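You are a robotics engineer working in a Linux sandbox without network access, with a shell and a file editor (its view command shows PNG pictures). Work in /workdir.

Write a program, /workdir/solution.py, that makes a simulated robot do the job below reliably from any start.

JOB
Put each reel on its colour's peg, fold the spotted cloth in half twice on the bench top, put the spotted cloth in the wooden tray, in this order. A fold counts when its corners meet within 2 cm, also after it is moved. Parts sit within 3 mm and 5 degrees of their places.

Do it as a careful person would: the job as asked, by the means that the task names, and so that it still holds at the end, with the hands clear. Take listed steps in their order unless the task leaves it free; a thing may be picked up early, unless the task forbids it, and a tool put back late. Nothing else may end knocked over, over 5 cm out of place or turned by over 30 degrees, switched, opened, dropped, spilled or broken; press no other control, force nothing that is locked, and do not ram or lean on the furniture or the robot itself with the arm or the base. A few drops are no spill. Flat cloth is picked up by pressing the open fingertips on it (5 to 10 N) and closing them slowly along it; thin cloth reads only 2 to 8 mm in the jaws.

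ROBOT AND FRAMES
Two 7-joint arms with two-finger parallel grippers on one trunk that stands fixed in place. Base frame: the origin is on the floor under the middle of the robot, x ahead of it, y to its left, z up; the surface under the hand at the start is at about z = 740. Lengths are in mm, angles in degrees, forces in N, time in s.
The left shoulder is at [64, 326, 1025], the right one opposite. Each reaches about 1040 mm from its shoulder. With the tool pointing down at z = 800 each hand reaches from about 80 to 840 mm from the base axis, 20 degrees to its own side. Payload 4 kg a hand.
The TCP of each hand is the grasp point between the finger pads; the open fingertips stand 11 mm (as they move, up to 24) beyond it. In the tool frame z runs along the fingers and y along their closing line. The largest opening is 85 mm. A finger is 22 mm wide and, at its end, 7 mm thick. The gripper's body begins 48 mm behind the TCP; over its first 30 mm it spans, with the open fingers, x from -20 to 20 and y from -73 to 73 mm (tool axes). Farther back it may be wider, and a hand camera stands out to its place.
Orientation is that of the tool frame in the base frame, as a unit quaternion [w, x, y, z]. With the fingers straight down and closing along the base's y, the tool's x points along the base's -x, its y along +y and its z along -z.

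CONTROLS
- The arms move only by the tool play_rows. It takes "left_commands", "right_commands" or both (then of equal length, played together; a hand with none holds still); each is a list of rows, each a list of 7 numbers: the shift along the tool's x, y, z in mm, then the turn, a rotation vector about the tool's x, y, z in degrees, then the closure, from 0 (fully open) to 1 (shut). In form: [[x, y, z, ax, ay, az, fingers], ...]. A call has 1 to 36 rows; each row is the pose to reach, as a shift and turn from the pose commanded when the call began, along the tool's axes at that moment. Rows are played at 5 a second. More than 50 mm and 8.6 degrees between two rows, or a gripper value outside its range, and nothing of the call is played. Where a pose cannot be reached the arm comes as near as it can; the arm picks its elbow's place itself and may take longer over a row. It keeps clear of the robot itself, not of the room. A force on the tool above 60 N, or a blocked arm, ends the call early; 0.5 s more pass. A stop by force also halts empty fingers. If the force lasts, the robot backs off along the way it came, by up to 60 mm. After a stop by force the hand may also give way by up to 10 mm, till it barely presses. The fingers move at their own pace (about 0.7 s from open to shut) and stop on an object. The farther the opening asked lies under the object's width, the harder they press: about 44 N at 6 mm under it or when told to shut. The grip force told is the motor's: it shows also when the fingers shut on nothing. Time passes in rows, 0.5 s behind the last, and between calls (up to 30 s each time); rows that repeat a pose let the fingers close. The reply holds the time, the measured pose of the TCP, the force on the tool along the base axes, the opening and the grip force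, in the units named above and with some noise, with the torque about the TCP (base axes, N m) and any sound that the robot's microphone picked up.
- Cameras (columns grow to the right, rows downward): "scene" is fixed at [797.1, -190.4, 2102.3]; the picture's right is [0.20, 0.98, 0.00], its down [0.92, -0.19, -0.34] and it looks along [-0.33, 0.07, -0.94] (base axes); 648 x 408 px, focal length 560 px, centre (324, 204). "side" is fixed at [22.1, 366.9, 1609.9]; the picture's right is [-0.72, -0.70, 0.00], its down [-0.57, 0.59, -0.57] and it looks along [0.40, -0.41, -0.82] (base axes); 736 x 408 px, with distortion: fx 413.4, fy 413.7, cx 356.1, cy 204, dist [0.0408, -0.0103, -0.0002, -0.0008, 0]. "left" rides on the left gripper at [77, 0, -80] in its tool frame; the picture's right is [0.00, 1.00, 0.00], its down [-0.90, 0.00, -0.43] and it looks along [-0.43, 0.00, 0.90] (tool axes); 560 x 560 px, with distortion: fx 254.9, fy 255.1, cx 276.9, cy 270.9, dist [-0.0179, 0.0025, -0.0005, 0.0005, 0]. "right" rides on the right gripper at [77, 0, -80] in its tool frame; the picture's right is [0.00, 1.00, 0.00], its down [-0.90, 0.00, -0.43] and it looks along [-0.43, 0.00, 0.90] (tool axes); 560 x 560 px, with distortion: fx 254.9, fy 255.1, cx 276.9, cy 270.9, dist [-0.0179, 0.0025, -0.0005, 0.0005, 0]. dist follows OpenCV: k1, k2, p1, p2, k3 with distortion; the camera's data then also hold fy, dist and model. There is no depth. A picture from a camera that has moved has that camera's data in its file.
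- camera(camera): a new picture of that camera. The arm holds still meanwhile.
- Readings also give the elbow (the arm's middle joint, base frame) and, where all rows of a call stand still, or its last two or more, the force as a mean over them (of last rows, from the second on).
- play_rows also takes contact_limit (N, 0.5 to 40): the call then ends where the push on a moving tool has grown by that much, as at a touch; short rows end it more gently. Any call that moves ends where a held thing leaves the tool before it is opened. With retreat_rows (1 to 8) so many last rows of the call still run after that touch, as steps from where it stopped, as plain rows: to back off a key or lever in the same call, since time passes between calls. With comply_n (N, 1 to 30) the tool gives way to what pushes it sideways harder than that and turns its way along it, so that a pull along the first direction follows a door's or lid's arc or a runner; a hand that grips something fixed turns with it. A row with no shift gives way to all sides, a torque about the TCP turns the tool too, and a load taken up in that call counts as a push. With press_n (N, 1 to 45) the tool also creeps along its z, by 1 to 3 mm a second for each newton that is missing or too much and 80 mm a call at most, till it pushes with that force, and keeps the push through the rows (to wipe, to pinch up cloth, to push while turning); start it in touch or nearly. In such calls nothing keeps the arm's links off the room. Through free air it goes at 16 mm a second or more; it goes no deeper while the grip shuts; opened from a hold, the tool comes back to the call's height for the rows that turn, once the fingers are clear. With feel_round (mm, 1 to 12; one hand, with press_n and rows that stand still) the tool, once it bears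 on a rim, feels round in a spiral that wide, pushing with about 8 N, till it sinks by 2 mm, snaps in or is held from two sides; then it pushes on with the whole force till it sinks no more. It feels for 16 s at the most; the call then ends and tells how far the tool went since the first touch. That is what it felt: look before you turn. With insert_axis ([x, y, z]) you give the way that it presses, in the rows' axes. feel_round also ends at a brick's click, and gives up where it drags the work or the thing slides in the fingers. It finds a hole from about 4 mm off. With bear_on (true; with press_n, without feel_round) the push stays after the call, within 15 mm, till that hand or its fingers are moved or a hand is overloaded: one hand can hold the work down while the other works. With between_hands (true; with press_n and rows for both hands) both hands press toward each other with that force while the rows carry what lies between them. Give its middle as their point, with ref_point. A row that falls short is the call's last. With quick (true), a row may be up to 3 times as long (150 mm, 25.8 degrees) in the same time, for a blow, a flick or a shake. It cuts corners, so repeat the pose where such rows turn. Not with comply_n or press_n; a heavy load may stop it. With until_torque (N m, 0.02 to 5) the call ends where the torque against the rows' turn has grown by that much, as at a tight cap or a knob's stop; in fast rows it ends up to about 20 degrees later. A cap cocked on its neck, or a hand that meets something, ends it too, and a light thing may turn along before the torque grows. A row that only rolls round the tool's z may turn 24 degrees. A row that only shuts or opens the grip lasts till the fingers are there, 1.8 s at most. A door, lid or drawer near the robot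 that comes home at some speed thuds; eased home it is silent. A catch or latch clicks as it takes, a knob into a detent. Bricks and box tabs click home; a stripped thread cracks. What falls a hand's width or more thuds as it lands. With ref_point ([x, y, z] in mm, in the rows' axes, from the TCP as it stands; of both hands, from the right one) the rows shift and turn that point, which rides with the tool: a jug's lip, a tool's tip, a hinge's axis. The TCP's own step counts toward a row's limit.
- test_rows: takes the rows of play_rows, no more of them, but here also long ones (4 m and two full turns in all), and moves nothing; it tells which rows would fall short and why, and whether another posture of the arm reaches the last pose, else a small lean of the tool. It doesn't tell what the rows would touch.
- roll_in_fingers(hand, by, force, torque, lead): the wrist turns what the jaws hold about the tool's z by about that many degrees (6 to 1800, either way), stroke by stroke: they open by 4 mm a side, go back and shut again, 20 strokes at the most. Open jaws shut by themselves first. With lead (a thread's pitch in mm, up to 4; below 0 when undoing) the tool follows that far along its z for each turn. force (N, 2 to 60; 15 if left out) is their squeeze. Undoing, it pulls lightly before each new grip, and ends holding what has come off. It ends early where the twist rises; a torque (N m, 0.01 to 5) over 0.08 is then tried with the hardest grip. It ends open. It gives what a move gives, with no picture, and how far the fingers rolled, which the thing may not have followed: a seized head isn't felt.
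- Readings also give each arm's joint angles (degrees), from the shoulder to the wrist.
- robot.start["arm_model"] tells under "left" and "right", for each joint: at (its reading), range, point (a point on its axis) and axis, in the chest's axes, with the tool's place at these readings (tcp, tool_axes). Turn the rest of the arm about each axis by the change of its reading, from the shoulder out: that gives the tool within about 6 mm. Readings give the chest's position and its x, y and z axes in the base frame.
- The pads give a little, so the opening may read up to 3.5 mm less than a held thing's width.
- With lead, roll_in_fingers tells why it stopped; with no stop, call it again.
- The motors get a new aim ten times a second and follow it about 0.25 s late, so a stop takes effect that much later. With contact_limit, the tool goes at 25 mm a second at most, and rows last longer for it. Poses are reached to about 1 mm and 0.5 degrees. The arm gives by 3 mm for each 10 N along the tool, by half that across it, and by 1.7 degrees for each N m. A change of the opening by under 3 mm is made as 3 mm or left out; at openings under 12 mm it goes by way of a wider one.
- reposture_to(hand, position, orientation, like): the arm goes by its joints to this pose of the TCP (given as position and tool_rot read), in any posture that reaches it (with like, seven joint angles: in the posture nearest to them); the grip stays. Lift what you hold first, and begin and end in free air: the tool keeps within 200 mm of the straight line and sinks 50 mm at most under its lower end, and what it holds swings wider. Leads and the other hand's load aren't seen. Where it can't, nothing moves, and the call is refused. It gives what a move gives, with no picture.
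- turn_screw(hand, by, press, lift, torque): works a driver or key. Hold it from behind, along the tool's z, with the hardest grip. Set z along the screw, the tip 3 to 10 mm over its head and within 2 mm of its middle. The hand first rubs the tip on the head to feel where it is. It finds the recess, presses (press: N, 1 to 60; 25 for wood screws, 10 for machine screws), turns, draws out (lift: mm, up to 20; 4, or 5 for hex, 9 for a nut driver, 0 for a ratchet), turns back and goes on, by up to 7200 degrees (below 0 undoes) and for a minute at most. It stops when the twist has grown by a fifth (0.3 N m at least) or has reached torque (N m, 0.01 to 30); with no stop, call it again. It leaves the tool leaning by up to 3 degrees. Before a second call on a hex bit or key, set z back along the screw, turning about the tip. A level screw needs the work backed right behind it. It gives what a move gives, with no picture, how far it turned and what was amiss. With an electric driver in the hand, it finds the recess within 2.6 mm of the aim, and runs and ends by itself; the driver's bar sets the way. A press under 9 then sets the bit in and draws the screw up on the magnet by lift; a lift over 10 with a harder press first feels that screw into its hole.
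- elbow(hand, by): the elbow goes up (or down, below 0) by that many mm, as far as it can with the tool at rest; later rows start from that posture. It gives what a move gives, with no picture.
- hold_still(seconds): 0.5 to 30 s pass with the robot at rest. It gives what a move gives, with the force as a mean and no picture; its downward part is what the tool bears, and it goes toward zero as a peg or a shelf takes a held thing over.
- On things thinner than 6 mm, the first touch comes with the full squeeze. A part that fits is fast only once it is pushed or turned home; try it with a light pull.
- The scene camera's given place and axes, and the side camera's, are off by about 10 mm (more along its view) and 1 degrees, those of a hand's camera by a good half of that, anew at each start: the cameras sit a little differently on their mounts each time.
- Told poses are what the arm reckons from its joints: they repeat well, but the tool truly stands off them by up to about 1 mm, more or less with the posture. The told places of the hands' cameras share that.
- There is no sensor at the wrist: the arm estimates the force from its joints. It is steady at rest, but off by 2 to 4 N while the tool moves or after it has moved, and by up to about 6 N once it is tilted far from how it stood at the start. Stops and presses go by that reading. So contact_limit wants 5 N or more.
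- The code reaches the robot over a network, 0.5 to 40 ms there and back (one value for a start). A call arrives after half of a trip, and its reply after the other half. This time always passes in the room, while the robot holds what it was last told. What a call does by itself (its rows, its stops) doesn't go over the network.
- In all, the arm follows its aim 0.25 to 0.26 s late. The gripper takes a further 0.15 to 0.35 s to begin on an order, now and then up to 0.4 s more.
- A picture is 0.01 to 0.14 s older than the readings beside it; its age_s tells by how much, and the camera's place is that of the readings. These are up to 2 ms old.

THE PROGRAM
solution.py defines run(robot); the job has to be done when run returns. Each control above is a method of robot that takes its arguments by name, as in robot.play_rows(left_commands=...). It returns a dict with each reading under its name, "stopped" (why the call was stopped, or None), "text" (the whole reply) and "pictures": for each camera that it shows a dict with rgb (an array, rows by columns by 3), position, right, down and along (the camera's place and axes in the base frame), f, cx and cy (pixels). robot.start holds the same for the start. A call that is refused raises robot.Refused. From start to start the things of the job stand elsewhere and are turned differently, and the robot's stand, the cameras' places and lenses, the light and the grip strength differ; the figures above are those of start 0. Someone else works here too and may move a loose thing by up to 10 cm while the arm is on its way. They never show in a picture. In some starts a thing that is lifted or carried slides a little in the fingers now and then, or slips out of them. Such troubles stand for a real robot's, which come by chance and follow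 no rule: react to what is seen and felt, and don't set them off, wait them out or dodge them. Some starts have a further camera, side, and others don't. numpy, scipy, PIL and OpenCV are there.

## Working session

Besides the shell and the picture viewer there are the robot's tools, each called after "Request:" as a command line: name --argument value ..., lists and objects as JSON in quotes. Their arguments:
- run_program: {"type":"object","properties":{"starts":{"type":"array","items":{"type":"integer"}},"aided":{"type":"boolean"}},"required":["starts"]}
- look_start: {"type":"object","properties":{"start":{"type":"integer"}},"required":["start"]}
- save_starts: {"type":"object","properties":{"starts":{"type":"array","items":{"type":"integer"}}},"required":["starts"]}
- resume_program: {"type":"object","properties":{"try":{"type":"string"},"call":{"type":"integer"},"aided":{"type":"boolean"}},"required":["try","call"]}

Start 0 reads:
clock: 0.0
left_position: [465.2, 280.9, 1029.4]
left_tool_rot: [0.0, 0.0, 1.0, 0.0]
left_force: [0.0, 0.0, 0.0]
left_ft_torque: [0.0, 0.0, 0.0]
left_width: 85.2
left_grip_force: 0.2
left_joint angles: [135.3, -47.4, 81.5, 93.9, 46.8, 93.6, 126.0]
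left_elbow: [284.0, 536.9, 1313.9]
right_position: [519.3, -157.3, 1009.9]
right_tool_rot: [0.0, 0.001, 1.0, 0.001]
right_force: [0.0, 0.0, 0.0]
right_ft_torque: [0.0, 0.0, 0.0]
right_width: 85.2
right_grip_force: 0.0
right_joint angles: [-1.4, 31.1, -36.8, 77.8, 18.4, 77.1, 144.4]
right_elbow: [273.9, -341.9, 1387.0]
chest position: [-0.1, -0.1, 1024.7]
chest axes: [[1.0, 0.0, 0.0], [0.0, 1.0, 0.0], [0.0, 0.0, 1.0]]
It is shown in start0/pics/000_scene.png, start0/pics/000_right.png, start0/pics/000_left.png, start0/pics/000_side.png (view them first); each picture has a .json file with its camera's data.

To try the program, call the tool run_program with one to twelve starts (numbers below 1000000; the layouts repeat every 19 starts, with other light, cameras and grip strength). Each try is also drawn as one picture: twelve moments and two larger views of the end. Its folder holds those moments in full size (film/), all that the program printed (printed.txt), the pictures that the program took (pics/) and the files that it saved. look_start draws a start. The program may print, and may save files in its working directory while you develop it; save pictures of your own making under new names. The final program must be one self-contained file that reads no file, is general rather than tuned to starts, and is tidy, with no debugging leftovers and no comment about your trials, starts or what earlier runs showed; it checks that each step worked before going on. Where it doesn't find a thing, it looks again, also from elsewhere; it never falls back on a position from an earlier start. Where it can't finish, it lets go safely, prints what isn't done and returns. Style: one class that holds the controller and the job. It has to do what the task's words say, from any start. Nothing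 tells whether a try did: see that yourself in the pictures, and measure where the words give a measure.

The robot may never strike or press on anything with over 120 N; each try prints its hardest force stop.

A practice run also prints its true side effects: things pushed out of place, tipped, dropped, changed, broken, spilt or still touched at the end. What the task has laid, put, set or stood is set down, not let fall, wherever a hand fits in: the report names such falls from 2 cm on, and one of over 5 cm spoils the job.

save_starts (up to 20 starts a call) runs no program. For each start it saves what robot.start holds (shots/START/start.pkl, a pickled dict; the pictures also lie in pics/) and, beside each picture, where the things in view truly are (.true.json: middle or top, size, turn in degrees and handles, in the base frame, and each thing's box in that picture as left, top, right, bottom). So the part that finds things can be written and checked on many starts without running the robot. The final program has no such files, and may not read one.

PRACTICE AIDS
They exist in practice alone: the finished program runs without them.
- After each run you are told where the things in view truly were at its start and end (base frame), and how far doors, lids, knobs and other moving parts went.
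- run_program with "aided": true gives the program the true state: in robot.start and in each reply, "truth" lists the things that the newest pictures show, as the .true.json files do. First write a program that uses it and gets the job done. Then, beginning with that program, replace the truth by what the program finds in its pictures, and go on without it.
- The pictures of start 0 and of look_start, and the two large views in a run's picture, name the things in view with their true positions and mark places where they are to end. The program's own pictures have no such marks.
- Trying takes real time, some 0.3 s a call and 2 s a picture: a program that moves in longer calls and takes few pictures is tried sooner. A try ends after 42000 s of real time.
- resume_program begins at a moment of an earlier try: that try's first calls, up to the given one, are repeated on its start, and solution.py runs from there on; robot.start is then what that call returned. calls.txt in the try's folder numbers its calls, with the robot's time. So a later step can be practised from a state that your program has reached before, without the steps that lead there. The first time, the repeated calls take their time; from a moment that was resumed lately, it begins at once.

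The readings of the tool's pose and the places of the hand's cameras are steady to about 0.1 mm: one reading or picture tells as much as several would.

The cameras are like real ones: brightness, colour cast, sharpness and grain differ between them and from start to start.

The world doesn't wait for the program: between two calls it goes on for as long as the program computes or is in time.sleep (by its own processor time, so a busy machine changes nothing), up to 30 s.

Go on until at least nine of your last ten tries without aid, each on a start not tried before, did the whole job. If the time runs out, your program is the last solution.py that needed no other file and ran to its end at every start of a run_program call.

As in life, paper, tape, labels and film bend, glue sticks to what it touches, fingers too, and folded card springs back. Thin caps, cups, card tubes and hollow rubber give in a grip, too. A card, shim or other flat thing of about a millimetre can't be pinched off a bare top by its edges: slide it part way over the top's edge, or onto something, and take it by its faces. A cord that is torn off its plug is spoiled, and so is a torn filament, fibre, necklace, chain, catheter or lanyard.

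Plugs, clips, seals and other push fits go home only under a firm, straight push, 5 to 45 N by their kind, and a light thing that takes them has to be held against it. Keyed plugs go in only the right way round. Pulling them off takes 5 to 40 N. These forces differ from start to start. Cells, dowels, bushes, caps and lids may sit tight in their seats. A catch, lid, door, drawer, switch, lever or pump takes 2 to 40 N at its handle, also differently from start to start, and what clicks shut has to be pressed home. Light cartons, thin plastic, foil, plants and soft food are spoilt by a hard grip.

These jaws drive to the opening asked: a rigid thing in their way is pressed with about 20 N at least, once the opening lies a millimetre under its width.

```bash
cd /workdir; ls -laR . | head -50; nproc; free -g; python3 -V; python3 -c "import cv2, scipy, numpy; print(cv2.__version__, scipy.__version__, numpy.__version__)"; for f in start0/pics/*.json; do echo $f; cat $f; echo; done
```

```text
.:
total 16
drwxr-xr-x  4 agent agent 4096 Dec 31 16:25 .
drwxr-xr-x 22 root  root  4096 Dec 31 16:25 ..
drwxr-xr-x  2 agent agent 4096 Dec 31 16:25 pics
drwxr-xr-x  3 agent agent 4096 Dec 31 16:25 start0

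./pics:
total 8
drwxr-xr-x 2 agent agent 4096 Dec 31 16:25 .
drwxr-xr-x 4 agent agent 4096 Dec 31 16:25 ..

./start0:
total 12
drwxr-xr-x 3 agent agent 4096 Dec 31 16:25 .
drwxr-xr-x 4 agent agent 4096 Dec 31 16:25 ..
drwxr-xr-x 2 agent agent 4096 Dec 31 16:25 pics

./start0/pics:
total 1736
drwxr-xr-x 2 agent agent   4096 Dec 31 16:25 .
drwxr-xr-x 3 agent agent   4096 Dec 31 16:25 ..
-rw-r--r-- 1 agent agent    273 Jan  1  1970 000_left.json
-rw-r--r-- 1 agent agent 484115 Jan  1  1970 000_left.png
-rw-r--r-- 1 agent agent    272 Jan  1  1970 000_right.json
-rw-r--r-- 1 agent agent 413117 Jan  1  1970 000_right.png
-rw-r--r-- 1 agent agent    195 Jan  1  1970 000_scene.json
-rw-r--r-- 1 agent agent 394617 Jan  1  1970 000_scene.png
-rw-r--r-- 1 agent agent    276 Jan  1  1970 000_side.json
-rw-r--r-- 1 agent agent 452704 Jan  1  1970 000_side.png
2
               total        used        free      shared  buff/cache   available
Mem:               3           0           3           0           0           3
Swap:              0           0           0
Python 3.13.15
4.12.0 1.16.1 2.3.5
start0/pics/000_left.json
{"position": [388.1, 281.0, 1108.5], "right": [-0.0013, 1.0, -0.0003], "down": [0.9032, 0.0012, 0.4291], "along": [0.4291, 0.0003, -0.9032], "f": 254.9, "cx": 276.9, "cy": 270.9, "fy": 255.1, "dist": [-0.0179, 0.0025, -0.0005, 0.0005, 0], "model": "radial", "age_s": 0.073}
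start0/pics/000_right.json
{"position": [441.3, -157.1, 1089.7], "right": [0.0004, 1.0, 0.002], "down": [0.9037, -0.0012, 0.4282], "along": [0.4282, 0.0016, -0.9037], "f": 254.9, "cx": 276.9, "cy": 270.9, "fy": 255.1, "dist": [-0.0179, 0.0025, -0.0005, 0.0005, 0], "model": "radial", "age_s": 0.093}
start0/pics/000_scene.json
{"position": [797.1, -190.4, 2102.3], "right": [0.1975, 0.9803, 0.0], "down": [0.9232, -0.186, -0.3362], "along": [-0.3295, 0.0664, -0.9418], "f": 560.5, "cx": 324.0, "cy": 204.0, "age_s": 0.086}
start0/pics/000_side.json
{"position": [22.1, 366.9, 1609.9], "right": [-0.7155, -0.6986, 0.0], "down": [-0.5723, 0.5862, -0.5735], "along": [0.4006, -0.4104, -0.8192], "f": 413.4, "cx": 356.1, "cy": 204.0, "fy": 413.7, "dist": [0.0408, -0.0103, -0.0002, -0.0008, 0], "model": "radial", "age_s": 0.093}
```

View /workdir/start0/pics/000_scene.png

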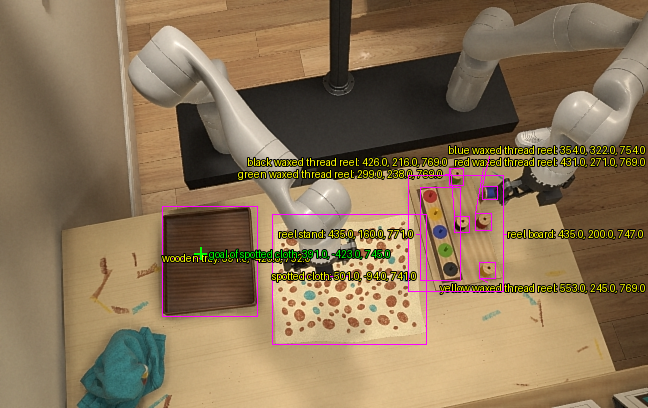

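View /workdir/start0/pics/000_right.png

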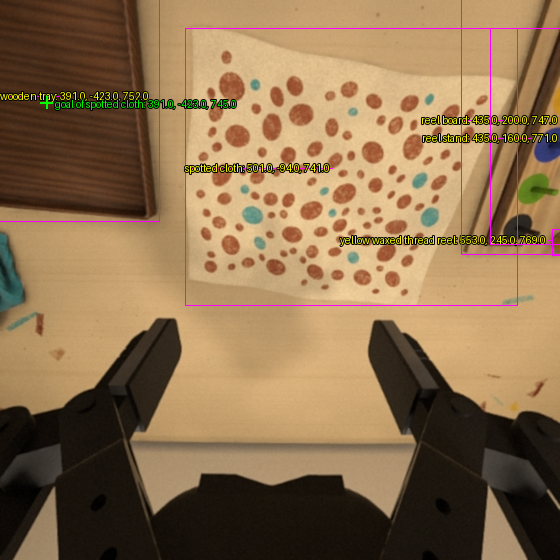

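View /workdir/start0/pics/000_left.png

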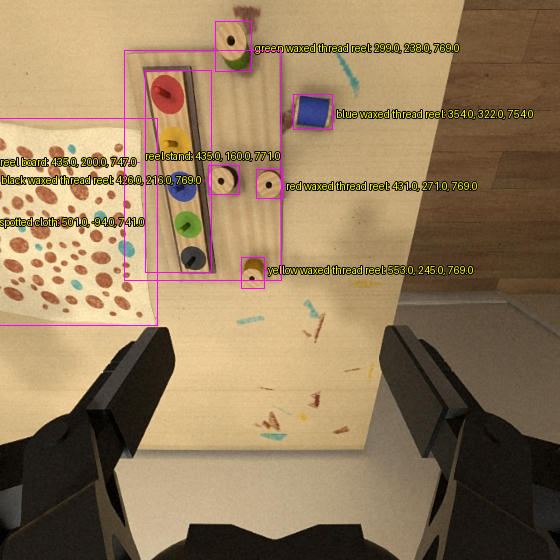

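View /workdir/start0/pics/000_side.png

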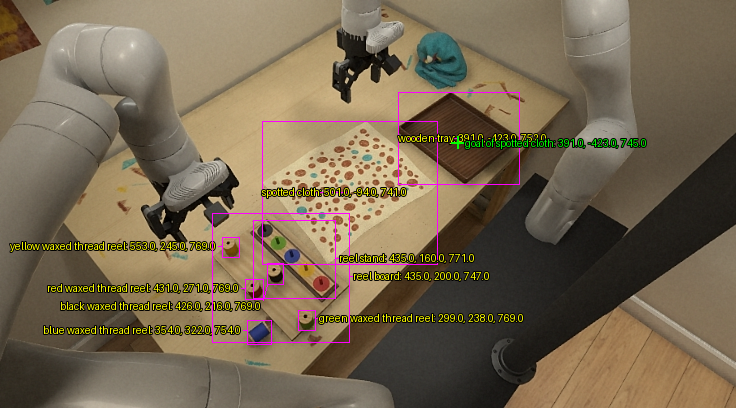

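Request:
save_starts --starts '[0,1,2,3,4,5,6,7,8,9,10,11,12,13,14,15,16,17,18]'

```text
shots/0: start.pkl, pics/000_scene.true.json, pics/000_right.true.json, pics/000_left.true.json, pics/000_side.true.json
shots/1: start.pkl, pics/000_scene.true.json, pics/000_right.true.json, pics/000_left.true.json, pics/000_side.true.json
shots/2: start.pkl, pics/000_scene.true.json, pics/000_right.true.json, pics/000_left.true.json, pics/000_side.true.json
shots/3: start.pkl, pics/000_scene.true.json, pics/000_right.true.json, pics/000_left.true.json, pics/000_side.true.json
shots/4: start.pkl, pics/000_scene.true.json, pics/000_right.true.json, pics/000_left.true.json, pics/000_side.true.json
shots/5: start.pkl, pics/000_scene.true.json, pics/000_right.true.json, pics/000_left.true.json, pics/000_side.true.json
shots/6: start.pkl, pics/000_scene.true.json, pics/000_right.true.json, pics/000_left.true.json, pics/000_side.true.json
shots/7: start.pkl, pics/000_scene.true.json, pics/000_right.true.json, pics/000_left.true.json, pics/000_side.true.json
shots/8: start.pkl, pics/000_scene.true.json, pics/000_right.true.json, pics/000_left.true.json, pics/000_side.true.json
shots/9: start.pkl, pics/000_scene.true.json, pics/000_right.true.json, pics/000_left.true.json, pics/000_side.true.json
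shots/10: start.pkl, pics/000_scene.true.json, pics/000_right.true.json, pics/000_left.true.json, pics/000_side.true.json
shots/11: start.pkl, pics/000_scene.true.json, pics/000_right.true.json, pics/000_left.true.json, pics/000_side.true.json
shots/12: start.pkl, pics/000_scene.true.json, pics/000_right.true.json, pics/000_left.true.json, pics/000_side.true.json
shots/13: start.pkl, pics/000_scene.true.json, pics/000_right.true.json, pics/000_left.true.json, pics/000_side.true.json
shots/14: start.pkl, pics/000_scene.true.json, pics/000_right.true.json, pics/000_left.true.json, pics/000_side.true.json
shots/15: start.pkl, pics/000_scene.true.json, pics/000_right.true.json, pics/000_left.true.json, pics/000_side.true.json
shots/16: start.pkl, pics/000_scene.true.json, pics/000_right.true.json, pics/000_left.true.json, pics/000_side.true.json
shots/17: start.pkl, pics/000_scene.true.json, pics/000_right.true.json, pics/000_left.true.json, pics/000_side.true.json
shots/18: start.pkl, pics/000_scene.true.json, pics/000_right.true.json, pics/000_left.true.json, pics/000_side.true.json
```

```bash
cd /workdir; ls -R shots/0 shots/1; cat shots/0/pics/000_scene.true.json; python3 -c "
import pickle
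s=pickle.load(open('shots/0/start.pkl','rb'))
for k,v in s.items():
    if k=='pictures':
        for c,p in v.items(): print(c,{a:(b if a!='rgb' else b.shape) for a,b in p.items()})
    else: print(k,':',v)
"
```

```text
shots/0:
pics
start.pkl

shots/0/pics:
000_left.json
000_left.png
000_left.true.json
000_right.json
000_right.png
000_right.true.json
000_scene.json
000_scene.png
000_scene.true.json
000_side.json
000_side.png
000_side.true.json

shots/1:
pics
start.pkl

shots/1/pics:
000_left.json
000_left.png
000_left.true.json
000_right.json
000_right.png
000_right.true.json
000_scene.json
000_scene.png
000_scene.true.json
000_side.json
000_side.png
000_side.true.json
{"time_s": 0.0, "things": [{"name": "red waxed thread reel", "centre": [431.0, 271.0, 769.0], "size": [30.0, 30.0, 40.0], "yaw": -25.0, "tilt": 0, "foot_top_z": [749.0, 789.0], "box": [475, 213, 491, 230]}, {"name": "yellow waxed thread reel", "centre": [553.0, 245.0, 769.0], "size": [30.0, 30.0, 40.0], "yaw": -90.0, "tilt": 0, "foot_top_z": [749.0, 789.0], "box": [479, 262, 495, 278]}, {"name": "blue waxed thread reel", "centre": [354.0, 322.0, 754.0], "size": [30.0, 30.0, 40.0], "yaw": 174.0, "tilt": 90, "foot_top_z": [733.0, 776.0], "box": [482, 186, 497, 199]}, {"name": "green waxed thread reel", "centre": [299.0, 238.0, 769.0], "size": [30.0, 30.0, 40.0], "yaw": -101.0, "tilt": 0, "foot_top_z": [749.0, 789.0], "box": [449, 168, 463, 185]}, {"name": "black waxed thread reel", "centre": [426.0, 216.0, 769.0], "size": [30.0, 30.0, 40.0], "yaw": -104.0, "tilt": 0, "foot_top_z": [749.0, 789.0], "box": [454, 216, 469, 232]}, {"name": "spotted cloth", "centre": [501.0, -94.0, 741.0], "corners": [[327.0, -248.0, 741.0], [624.0, -292.0, 741.0], [667.0, 68.0, 742.0], [370.0, 112.0, 741.0]], "top_z": 742.0,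 "own_corners": [[370.0, 112.0, 741.0], [327.0, -248.0, 741.0], [624.0, -292.0, 741.0], [667.0, 68.0, 742.0]], "lies_open": 1.0, "box": [272, 214, 426, 344]}, {"name": "bench top", "top": [635.0, -155.0, 740.0], "size": [1260.0, 790.0], "yaw": -90.0}, {"name": "sewing tray", "top": [391.0, -423.0, 745.0], "size": [215.0, 245.0], "yaw": -95.0}, {"name": "reel board", "centre": [435.0, 200.0, 747.0], "size": [170.0, 280.0, 14.0], "yaw": -90.0, "tilt": 0, "foot_top_z": [740.0, 754.0], "box": [408, 175, 503, 291]}, {"name": "reel stand", "centre": [435.0, 160.0, 771.0], "size": [40.0, 240.0, 44.0], "yaw": -90.0, "tilt": 0, "foot_top_z": [749.0, 793.0], "box": [420, 187, 460, 280]}, {"name": "wooden tray", "centre": [391.0, -423.0, 752.0], "size": [225.0, 255.0, 25.0], "yaw": -95.0, "tilt": 0, "foot_top_z": [740.0, 765.0], "box": [162, 206, 257, 316]}]}stopped : None
text : clock: 0.0
left_position: [465.2, 280.9, 1029.4]
left_tool_rot: [0.0, 0.0, 1.0, 0.0]
left_force: [0.0, 0.0, 0.0]
left_ft_torque: [0.0, 0.0, 0.0]
left_width: 85.2
left_grip_force: 0.2
left_joint angles: [135.3, -47.4, 81.5, 93.9, 46.8, 93.6, 126.0]
left_elbow: [284.0, 536.9, 1313.9]
right_position: [519.3, -157.3, 1009.9]
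right_tool_rot: [0.0, 0.001, 1.0, 0.001]
right_force: [0.0, 0.0, 0.0]
right_ft_torque: [0.0, 0.0, 0.0]
right_width: 85.2
right_grip_force: 0.0
right_joint angles: [-1.4, 31.1, -36.8, 77.8, 18.4, 77.1, 144.4]
right_elbow: [273.9, -341.9, 1387.0]
chest position: [-0.1, -0.1, 1024.7]
chest axes: [[1.0, 0.0, 0.0], [0.0, 1.0, 0.0], [0.0, 0.0, 1.0]]
clock : 0.0
left_position : [465.2, 280.9, 1029.4]
left_tool_rot : [0.0, 0.0, 1.0, 0.0]
left_force : [0.0, 0.0, 0.0]
left_ft_torque : [0.0, 0.0, 0.0]
left_width : 85.2
left_grip_force : 0.2
left_joint angles : [135.3, -47.4, 81.5, 93.9, 46.8, 93.6, 126.0]
left_elbow : [284.0, 536.9, 1313.9]
right_position : [519.3, -157.3, 1009.9]
right_tool_rot : [0.0, 0.001, 1.0, 0.001]
right_force : [0.0, 0.0, 0.0]
right_ft_torque : [0.0, 0.0, 0.0]
right_width : 85.2
right_grip_force : 0.0
right_joint angles : [-1.4, 31.1, -36.8, 77.8, 18.4, 77.1, 144.4]
right_elbow : [273.9, -341.9, 1387.0]
chest position : [-0.1, -0.1, 1024.7]
chest axes : [[1.0, 0.0, 0.0], [0.0, 1.0, 0.0], [0.0, 0.0, 1.0]]
scene {'position': array([ 797.1, -190.4, 2102.3]), 'right': array([0.1975, 0.9803, 0.    ]), 'down': array([ 0.9232, -0.186 , -0.3362]), 'along': array([-0.3295,  0.0664, -0.9418]), 'f': 560.5, 'cx': 324.0, 'cy': 204.0, 'age_s': 0.086, 'rgb': (408, 648, 3)}
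right {'position': array([ 441.3, -157.1, 1089.7]), 'right': array([4.e-04, 1.e+00, 2.e-03]), 'down': array([ 0.9037, -0.0012,  0.4282]), 'along': array([ 0.4282,  0.0016, -0.9037]), 'f': 254.9, 'cx': 276.9, 'cy': 270.9, 'fy': 255.1, 'dist': array([-0.0179,  0.0025, -0.0005,  0.0005,  0.    ]), 'model': 'radial', 'age_s': 0.093, 'rgb': (560, 560, 3)}
left {'position': array([ 388.1,  281. , 1108.5]), 'right': array([-1.3e-03,  1.0e+00, -3.0e-04]), 'down': array([0.9032, 0.0012, 0.4291]), 'along': array([ 4.291e-01,  3.000e-04, -9.032e-01]), 'f': 254.9, 'cx': 276.9, 'cy': 270.9, 'fy': 255.1, 'dist': array([-0.0179,  0.0025, -0.0005,  0.0005,  0.    ]), 'model': 'radial', 'age_s': 0.073, 'rgb': (560, 560, 3)}
side {'position': array([  22.1,  366.9, 1609.9]), 'right': array([-0.7155, -0.6986,  0.    ]), 'down': array([-0.5723,  0.5862, -0.5735]), 'along': array([ 0.4006, -0.4104, -0.8192]), 'f': 413.4, 'cx': 356.1, 'cy': 204.0, 'fy': 413.7, 'dist': array([ 0.0408, -0.0103, -0.0002, -0.0008,  0.    ]), 'model': 'radial', 'age_s': 0.093, 'rgb': (408, 736, 3)}
arm_model : {'left': {'at': [135.26, -47.36, 81.45, 93.93, 46.81, 93.58, 126.03], 'range': [[-175.0, 175.0], [-126.0, 126.0], [-175.0, 175.0], [2.0, 145.0], [-175.0, 175.0], [-117.0, 117.0], [-175.0, 175.0]], 'point': [[60.0, 330.0, -128.4], [63.8, 326.2, 0.0], [178.2, 430.6, 142.5], [284.4, 537.2, 289.7], [403.1, 366.7, 307.4], [465.2, 281.1, 314.0], [465.1, 281.0, 146.6]], 'axis': [[0.0, 0.0, -1.0], [0.704, -0.7102, 0.0], [0.5224, 0.5178, 0.6775], [0.5804, 0.366, -0.7274], [0.5873, -0.8069, 0.0626], [0.8085, 0.5885, 0.0003], [0.0003, 0.0, -1.0]], 'slides': [False, False, False, False, False, False, False], 'tcp': [465.2, 281.0, 4.5], 'tool_axes': [[-1.0, -0.0004, -0.0003], [-0.0004, 1.0, 0.0], [0.0003, 0.0, -1.0]]}, 'right':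 {'at': [-1.36, 31.08, -36.85, 77.76, 18.38, 77.13, 144.37], 'range': [[-175.0, 175.0], [-126.0, 126.0], [-175.0, 175.0], [2.0, 145.0], [-175.0, 175.0], [-117.0, 117.0], [-175.0, 175.0]], 'point': [[60.0, -330.0, -128.4], [59.9, -335.4, 0.0], [168.3, -344.3, 180.2], [273.7, -341.7, 362.3], [435.8, -218.3, 318.0], [519.7, -158.1, 294.5], [519.5, -157.6, 127.0]], 'axis': [[0.0, 0.0, 1.0], [0.0238, 0.9997, 0.0], [-0.516, 0.0123, -0.8565], [-0.4944, 0.8122, 0.3095], [-0.793, -0.5674, 0.2221], [-0.5815, 0.8136, 0.0021], [0.0008, -0.0021, 1.0]], 'slides': [False, False, False, False, False, False, False], 'tcp': [519.4, -157.3, -15.0], 'tool_axes': [[-1.0, 0.0013, 0.0008], [0.0013, 1.0, 0.0021], [-0.0008, 0.0021, -1.0]]}}
```

```bash
cd /workdir; mkdir -p dev view; cat > dev/ov.py <<'E'
import pickle, json, numpy as np, cv2, sys
def load(i): return pickle.load(open(f'shots/{i}/start.pkl','rb'))
ims=[]
for i in range(19):
    s=load(i); im=s['pictures']['scene']['rgb'][:,:,::-1].copy()
    cv2.putText(im,str(i),(5,25),0,0.9,(0,0,255),2); ims.append(im)
    print(i, list(s['pictures']), im.shape, s['left_position'], s['right_position'], s['chest position'])
    T={}
    for c in s['pictures']:
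        for t in json.load(open(f'shots/{i}/pics/000_{c}.true.json'))['things']: T[t['name']]=t
    for n,t in T.items():
        print('   ',n,t.get('centre',t.get('top')),t.get('size'),t.get('yaw'),t.get('tilt'), t.get('corners',''))
H=max(i.shape[0] for i in ims);W=max(i.shape[1] for i in ims)
ims=[cv2.copyMakeBorder(i,0,H-i.shape[0],0,W-i.shape[1],0) for i in ims]
while len(ims)%6: ims.append(np.zeros_like(ims[0]))
for k in range(0,len(ims),6):
    cv2.imwrite(f'view/ov{k//6}.png',np.vstack([np.hstack(ims[k+2*r:k+2*r+2]) for r in range(3)]))
E
python3 dev/ov.py | sed 's/ waxed thread reel//; s/\.0//g'
```

```text
0 ['scene', 'right', 'left', 'side'] (408, 648, 3) [465.2, 280.9, 1029.4] [519.3, -157.3, 1009.9] [-0.1, -0.1, 1024.7]
    red [431, 271, 769] [30, 30, 40] -25 0 
    yellow [553, 245, 769] [30, 30, 40] -90 0 
    blue [354, 322, 754] [30, 30, 40] 174 90 
    green [299, 238, 769] [30, 30, 40] -101 0 
    black [426, 216, 769] [30, 30, 40] -104 0 
    spotted cloth [501, -94, 741] None None None [[327, -248, 741], [624, -292, 741], [667, 68, 742], [370, 112, 741]]
    bench top [635, -155, 740] [1260, 790] -90 None 
    sewing tray [391, -423, 745] [215, 245] -95 None 
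    reel board [435, 200, 747] [170, 280, 14] -90 0 
    reel stand [435, 160, 771] [40, 240, 44] -90 0 
    wooden tray [391, -423, 752] [225, 255, 25] -95 0 
1 ['scene', 'right', 'left', 'side'] (408, 648, 3) [534.8, 95, 990.5] [471.7, -269.2, 1028] [0, 0.1, 1025]
    red [313, 4, 754] [30, 30, 40] -89 90 
    yellow [478, 118, 769] [30, 30, 40] -160 0 
    blue [329, 127, 760] [30, 30, 40] -171 0 
    green [423, 154, 764] [30, 30, 40] 129 18 
    black [534, 74, 769] [30, 30, 40] -113 0 
    spotted cloth [568, -244, 741] None None None [[368, -361, 741], [650, -462, 741], [761, -118, 742], [479, -20, 757]]
    bench top [685, -305, 740] [1260, 790] -90 None 
    sewing tray [491, -572, 745] [215, 245] -90 None 
    reel stand [485, 10, 771] [40, 240, 44] -90 0 
    reel board [485, 50, 747] [170, 280, 14] -90 0 
    wooden tray [491, -572, 752] [225, 255, 25] -90 0 
2 ['scene', 'right', 'left', 'side'] (408, 648, 3) [439.2, 137.3, 1077.4] [508.8, -191.3, 1021.5] [0.1, 0, 1024.9]
    red [485, 145, 769] [30, 30, 40] -90 0 
    yellow [603, 145, 769] [30, 30, 40] -90 0 
    blue [363, 168, 769] [30, 30, 40] 83 0 
    green [375, 111, 769] [30, 30, 40] -101 0 
    black [437, 156, 769] [30, 30, 40] -53 0 
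    spotted cloth [536, -180, 741] None None None [[350, -319, 741], [641, -385, 741], [714, -32, 742], [422, 33, 756]]
    bench top [685, -255, 740] [1260, 790] -90 None 
    sewing tray [494, -509, 745] [215, 245] -94 None 
    reel stand [485, 60, 771] [40, 240, 44] -90 0 
    reel board [485, 100, 747] [170, 280, 14] -90 0 
    wooden tray [494, -509, 752] [225, 255, 25] -94 0 
3 ['scene', 'right', 'left', 'side'] (408, 648, 3) [442.6, 123.9, 1040.1] [486.4, -242.3, 1051.3] [0.2, -0.1, 1024.6]
    red [385, 145, 769] [30, 30, 40] -90 0 
    yellow [543, 57, 760] [30, 30, 40] -76 0 
    blue [217, 138, 754] [30, 30, 40] -93 90 
    green [313, 200, 760] [30, 30, 40] -44 0 
    black [444, 145, 769] [30, 30, 40] -90 0 
    spotted cloth [462, -204, 741] None None None [[295, -366, 741], [594, -396, 741], [620, -35, 742], [321, -5, 741]]
    bench top [585, -255, 740] [1260, 790] -90 None 
    sewing tray [384, -513, 745] [215, 245] -85 None 
    reel stand [385, 60, 771] [40, 240, 44] -90 0 
    reel board [385, 100, 747] [170, 280, 14] -90 0 
    wooden tray [384, -513, 752] [225, 255, 25] -85 0 
4 ['scene', 'right', 'left', 'side'] (408, 648, 3) [432.4, 155.7, 1063.6] [505.5, -200.1, 1050.1] [0, 0, 1024.8]
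    red [382, 173, 769] [30, 30, 40] 170 0 
    yellow [562, 138, 754] [30, 30, 40] 91 90 
    blue [313, 222, 754] [30, 30, 40] 1 90 
    green [332, 139, 769] [30, 30, 40] 77 0 
    black [225, 161, 760] [30, 30, 40] 166 0 
    spotted cloth [420, -163, 741] None None None [[211, -265, 741], [485, -387, 741], [620, -51, 742], [348, 64, 750]]
    bench top [585, -255, 740] [1260, 790] -90 None 
    sewing tray [351, -516, 745] [215, 245] -89 None 
    reel stand [385, 56, 775] [40, 240, 44] -89 11 
    reel board [385, 100, 747] [170, 280, 14] -90 0 
5 ['scene', 'right', 'left', 'side'] (408, 648, 3) [420.1, 186.8, 1094.7] [537.9, -322.7, 1006.4] [0, 0, 1024.7]
    red [266, 134, 769] [30, 30, 40] -95 0 
    yellow [543, 94, 760] [30, 30, 40] 155 0 
    blue [252, 218, 755] [30, 30, 40] -180 90 
    green [361, 220, 754] [30, 30, 40] -11 90 
    black [444, 145, 769] [30, 30, 40] -90 0 
    spotted cloth [450, -199, 741] None None None [[276, -354, 741], [573, -397, 741], [615, -37, 742], [318, 7, 741]]
    bench top [585, -255, 740] [1260, 790] -90 None 
    sewing tray [329, -539, 745] [215, 245] -91 None 
    reel stand [385, 60, 771] [40, 240, 44] -90 0 
    reel board [385, 100, 747] [170, 280, 14] -90 0 
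    wooden tray [329, -539, 752] [225, 255, 25] -91 0 
6 ['scene', 'right', 'left', 'side'] (408, 648, 3) [503.6, 204.7, 999.8] [483.3, -248.3, 997.6] [-0, -0.1, 1024.8]
    red [439, 184, 769] [30, 30, 40] -25 0 
    yellow [553, 145, 769] [30, 30, 40] -90 0 
    blue [304, 109, 769] [30, 30, 40] 94 0 
    green [272, 217, 754] [30, 30, 40] 14 90 
    black [412, 125, 769] [30, 30, 40] 111 0 
    spotted cloth [511, -200, 741] None None None [[318, -330, 741], [607, -412, 741], [696, -61, 742], [408, 19, 752]]
    bench top [635, -255, 740] [1260, 790] -90 None 
    sewing tray [445, -515, 745] [215, 245] -90 None 
    reel board [435, 100, 747] [170, 280, 14] -90 0 
    reel stand [435, 60, 771] [40, 240, 44] -90 0 
    wooden tray [445, -515, 752] [225, 255, 25] -90 0 
7 ['scene', 'right', 'left', 'side'] (408, 648, 3) [487, 241.6, 1015.9] [502.6, -206.6, 1034.8] [-0, -0.1, 1024.7]
    red [440, 265, 754] [30, 30, 40] -6 90 
    yellow [528, 189, 769] [30, 30, 40] -165 0 
    blue [279, 239, 760] [30, 30, 40] 156 0 
    green [380, 263, 754] [30, 30, 40] 176 90 
    black [426, 162, 769] [30, 30, 40] 82 0 
    spotted cloth [489, -204, 744] None None None [[292, -326, 742], [571, -411, 746], [681, -77, 742], [398, 21, 741]]
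    bench top [635, -205, 740] [1260, 790] -90 None 
    sewing tray [470, -455, 745] [215, 245] -87 None 
    reel board [435, 150, 747] [170, 280, 14] -90 0 
    reel stand [435, 110, 771] [40, 240, 44] -90 0 
    wooden tray [470, -455, 752] [225, 255, 25] -87 0 
8 ['scene', 'right', 'left', 'side'] (408, 648, 3) [457.7, 292.6, 1095.5] [445, -112.9, 1066.1] [0, 0.1, 1024.6]
    red [442, 280, 769] [30, 30, 40] 138 0 
    yellow [602, 228, 754] [30, 30, 40] -92 90 
    blue [255, 270, 754] [30, 30, 40] 96 90 
    green [343, 266, 769] [30, 30, 40] -67 0 
    black [520, 238, 769] [30, 30, 40] -38 0 
    spotted cloth [524, -117, 741] None None None [[314, -217, 742], [594, -321, 757], [728, -9, 742], [456, 114, 748]]
    bench top [635, -155, 740] [1260, 790] -90 None 
    sewing tray [436, -404, 745] [215, 245] -102 None 
    reel board [435, 200, 747] [170, 280, 14] -90 0 
    reel stand [435, 160, 771] [40, 240, 44] -90 0 
    wooden tray [436, -404, 752] [225, 255, 25] -102 0 
9 ['scene', 'right', 'left', 'side'] (408, 648, 3) [475.7, 263, 1019.8] [451.4, -87.8, 1073.8] [-0.1, -0.2, 1024.8]
    red [490, 263, 769] [30, 30, 40] 51 0 
    yellow [606, 226, 769] [30, 30, 40] -14 0 
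    blue [352, 268, 769] [30, 30, 40] 127 0 
    green [426, 245, 769] [30, 30, 40] -90 0 
    black [544, 245, 769] [30, 30, 40] -90 0 
    spotted cloth [543, -103, 742] None None None [[366, -253, 741], [648, -301, 753], [713, 54, 742], [418, 106, 741]]
    bench top [685, -155, 740] [1260, 790] -90 None 
    sewing tray [520, -401, 745] [215, 245] -80 None 
    reel stand [485, 160, 771] [40, 240, 44] -90 0 
    reel board [485, 200, 747] [170, 280, 14] -90 0 
10 ['scene', 'right', 'left', 'side'] (408, 648, 3) [484.9, 245.7, 994.2] [527, -132.8, 1009.9] [-0.1, 0, 1024.8]
    red [391, 276, 754] [30, 30, 40] -5 90 
    yellow [325, 230, 769] [30, 30, 40] -177 0 
    blue [235, 246, 760] [30, 30, 40] 47 0 
    green [544, 140, 760] [30, 30, 40] -27 0 
    black [471, 189, 769] [30, 30, 40] -109 0 
    spotted cloth [441, -107, 741] None None None [[253, -240, 741], [543, -316, 741], [621, 38, 742], [332, 105, 754]]
    bench top [585, -205, 740] [1260, 790] -90 None 
    sewing tray [332, -463, 745] [215, 245] -89 None 
    reel stand [384, 134, 769] [40, 240, 44] 91 90 
    reel board [385, 150, 747] [170, 280, 14] -90 0 
11 ['scene', 'right', 'left', 'side'] (408, 648, 3) [484.7, 245.1, 1039] [491.6, -232.2, 1069.1] [0, -0, 1024.8]
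    red [594, 208, 760] [30, 30, 40] -68 0 
    yellow [595, 116, 760] [30, 30, 40] -104 0 
    blue [256, 176, 754] [30, 30, 40] -81 90 
    green [276, 131, 760] [30, 30, 40] -98 0 
    black [451, 188, 769] [30, 30, 40] -44 0 
    spotted cloth [455, -145, 741] None None None [[301, 44, 741], [300, -319, 741], [600, -327, 741], [601, 35, 742]]
    bench top [635, -205, 740] [1260, 790] -90 None 
    sewing tray [405, -511, 745] [215, 245] -89 None 
    reel board [435, 150, 747] [170, 280, 14] -90 0 
    reel stand [435, 110, 771] [40, 240, 44] -90 0 
    wooden tray [405, -511, 752] [225, 255, 25] -89 0 
12 ['scene', 'right', 'left', 'side'] (408, 648, 3) [482.7, 249.9, 993.3] [425.5, -173.4, 1071.6] [-0.1, -0, 1024.9]
    red [264, 166, 769] [30, 30, 40] 9 0 
    yellow [512, 160, 769] [30, 30, 40] -104 0 
    blue [276, 222, 769] [30, 30, 40] 127 0 
    green [414, 178, 769] [30, 30, 40] 33 0 
    black [387, 274, 754] [30, 30, 40] -4 90 
    spotted cloth [454, -183, 741] None None None [[277, -335, 741], [574, -383, 741], [622, -24, 742], [326, 25, 741]]
    bench top [585, -205, 740] [1260, 790] -90 None 
    sewing tray [357, -503, 745] [215, 245] -88 None 
    reel board [385, 150, 747] [170, 280, 14] -90 0 
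    reel stand [385, 110, 771] [40, 240, 44] -90 0 
13 ['scene', 'right', 'left', 'side'] (408, 648, 3) [518.5, 161.6, 997.4] [455.8, -295.5, 1073.1] [-0, -0.1, 1024.9]
    red [540, 95, 769] [30, 30, 40] -34 0 
    yellow [603, 95, 769] [30, 30, 40] -90 0 
    blue [367, 95, 769] [30, 30, 40] -90 0 
    green [442, 128, 769] [30, 30, 40] 178 0 
    black [644, 41, 760] [30, 30, 40] 107 0 
    spotted cloth [553, -245, 741] None None None [[346, -352, 741], [623, -467, 741], [753, -130, 742], [476, -17, 758]]
    bench top [685, -305, 740] [1260, 790] -90 None 
    sewing tray [441, -555, 745] [215, 245] -94 None 
    reel board [485, 50, 747] [170, 280, 14] -90 0 
    reel stand [485, 10, 771] [40, 240, 44] -90 0 
    wooden tray [441, -555, 752] [225, 255, 25] -94 0 
14 ['scene', 'right', 'left', 'side'] (408, 648, 3) [505.7, 198.4, 1011.8] [409.1, -212, 1097.7] [-0, 0.2, 1024.8]
    red [488, 164, 769] [30, 30, 40] 33 0 
    yellow [603, 145, 769] [30, 30, 40] -90 0 
    blue [302, 131, 755] [30, 30, 40] -88 91 
    green [426, 145, 769] [30, 30, 40] -90 0 
    black [544, 145, 769] [30, 30, 40] -90 0 
    spotted cloth [497, -232, 742] None None None [[297, -350, 741], [575, -438, 752], [691, -107, 742], [409, -6, 741]]
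    bench top [685, -255, 740] [1260, 790] -90 None 
    sewing tray [494, -515, 745] [215, 245] -84 None 
    reel board [485, 100, 747] [170, 280, 14] -90 0 
    reel stand [485, 60, 771] [40, 240, 44] -90 0 
15 ['scene', 'right', 'left', 'side'] (408, 648, 3) [470.8, 271.1, 1055.2] [513.3, -178.8, 1031.4] [0.1, -0.1, 1024.6]
    red [535, 245, 769] [30, 30, 40] -90 0 
    yellow [579, 317, 755] [30, 30, 40] -11 90 
    blue [427, 211, 769] [30, 30, 40] -176 0 
    green [480, 211, 769] [30, 30, 40] 164 0 
    black [666, 222, 769] [30, 30, 40] -171 0 
    spotted cloth [588, -108, 741] None None None [[390, -228, 741], [673, -325, 741], [779, 21, 742], [496, 115, 751]]
    bench top [735, -155, 740] [1260, 790] -90 None 
    sewing tray [511, -425, 745] [215, 245] -93 None 
    reel stand [535, 160, 771] [40, 240, 44] -90 0 
    reel board [535, 200, 747] [170, 280, 14] -90 0 
    wooden tray [511, -425, 752] [225, 255, 25] -93 0 
16 ['scene', 'right', 'left', 'side'] (408, 648, 3) [492.8, 228.5, 1032] [421, -185.2, 1077.4] [0.1, -0.2, 1024.9]
    red [348, 177, 769] [30, 30, 40] -172 0 
    yellow [552, 195, 769] [30, 30, 40] -90 0 
    blue [261, 112, 754] [30, 30, 40] -81 90 
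    green [359, 271, 754] [30, 30, 40] -21 90 
    black [427, 198, 769] [30, 30, 40] 152 0 
    spotted cloth [478, -113, 741] None None None [[274, -221, 741], [552, -334, 741], [675, 7, 742], [398, 112, 750]]
    bench top [635, -205, 740] [1260, 790] -90 None 
    sewing tray [408, -497, 745] [215, 245] -89 None 
    reel board [435, 150, 747] [170, 280, 14] -90 0 
    reel stand [435, 105, 775] [40, 240, 44] -90 12 
17 ['scene', 'right', 'left', 'side'] (408, 648, 3) [425.1, 175, 1089.7] [416.5, -194.6, 1076.6] [0, 0.1, 1024.7]
    red [691, 1, 760] [30, 30, 40] 29 0 
    yellow [698, 137, 754] [30, 30, 40] 93 90 
    blue [401, 176, 769] [30, 30, 40] -104 0 
    green [451, 117, 769] [30, 30, 40] 136 0 
    black [468, 211, 754] [30, 30, 40] 176 90 
    spotted cloth [559, -215, 741] None None None [[352, -320, 741], [628, -437, 741], [759, -100, 742], [484, 15, 750]]
    bench top [735, -255, 740] [1260, 790] -90 None 
    sewing tray [507, -560, 745] [215, 245] -87 None 
    reel stand [535, 60, 771] [40, 240, 44] -90 0 
    reel board [535, 100, 747] [170, 280, 14] -90 0 
18 ['scene', 'right', 'left', 'side'] (408, 648, 3) [454.3, 69.5, 1072.3] [463.9, -283.8, 1078.4] [-0.2, 0, 1024.8]
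    red [535, 95, 769] [30, 30, 40] -90 0 
    yellow [538, 173, 754] [30, 30, 40] -1 90 
    blue [379, 146, 760] [30, 30, 40] 69 0 
    green [647, 77, 769] [30, 30, 40] -173 0 
    black [459, 117, 769] [30, 30, 40] -6 0 
    spotted cloth [526, -290, 742] None None None [[313, -384, 740], [602, -472, 753], [733, -188, 742], [465, -55, 741]]
    bench top [735, -305, 740] [1260, 790] -90 None 
    sewing tray [497, -576, 745] [215, 245] -95 None 
    reel stand [535, 10, 771] [40, 240, 44] -90 0 
    reel board [535, 50, 747] [170, 280, 14] -90 0 
    wooden tray [497, -576, 752] [225, 255, 25] -95 0 
```

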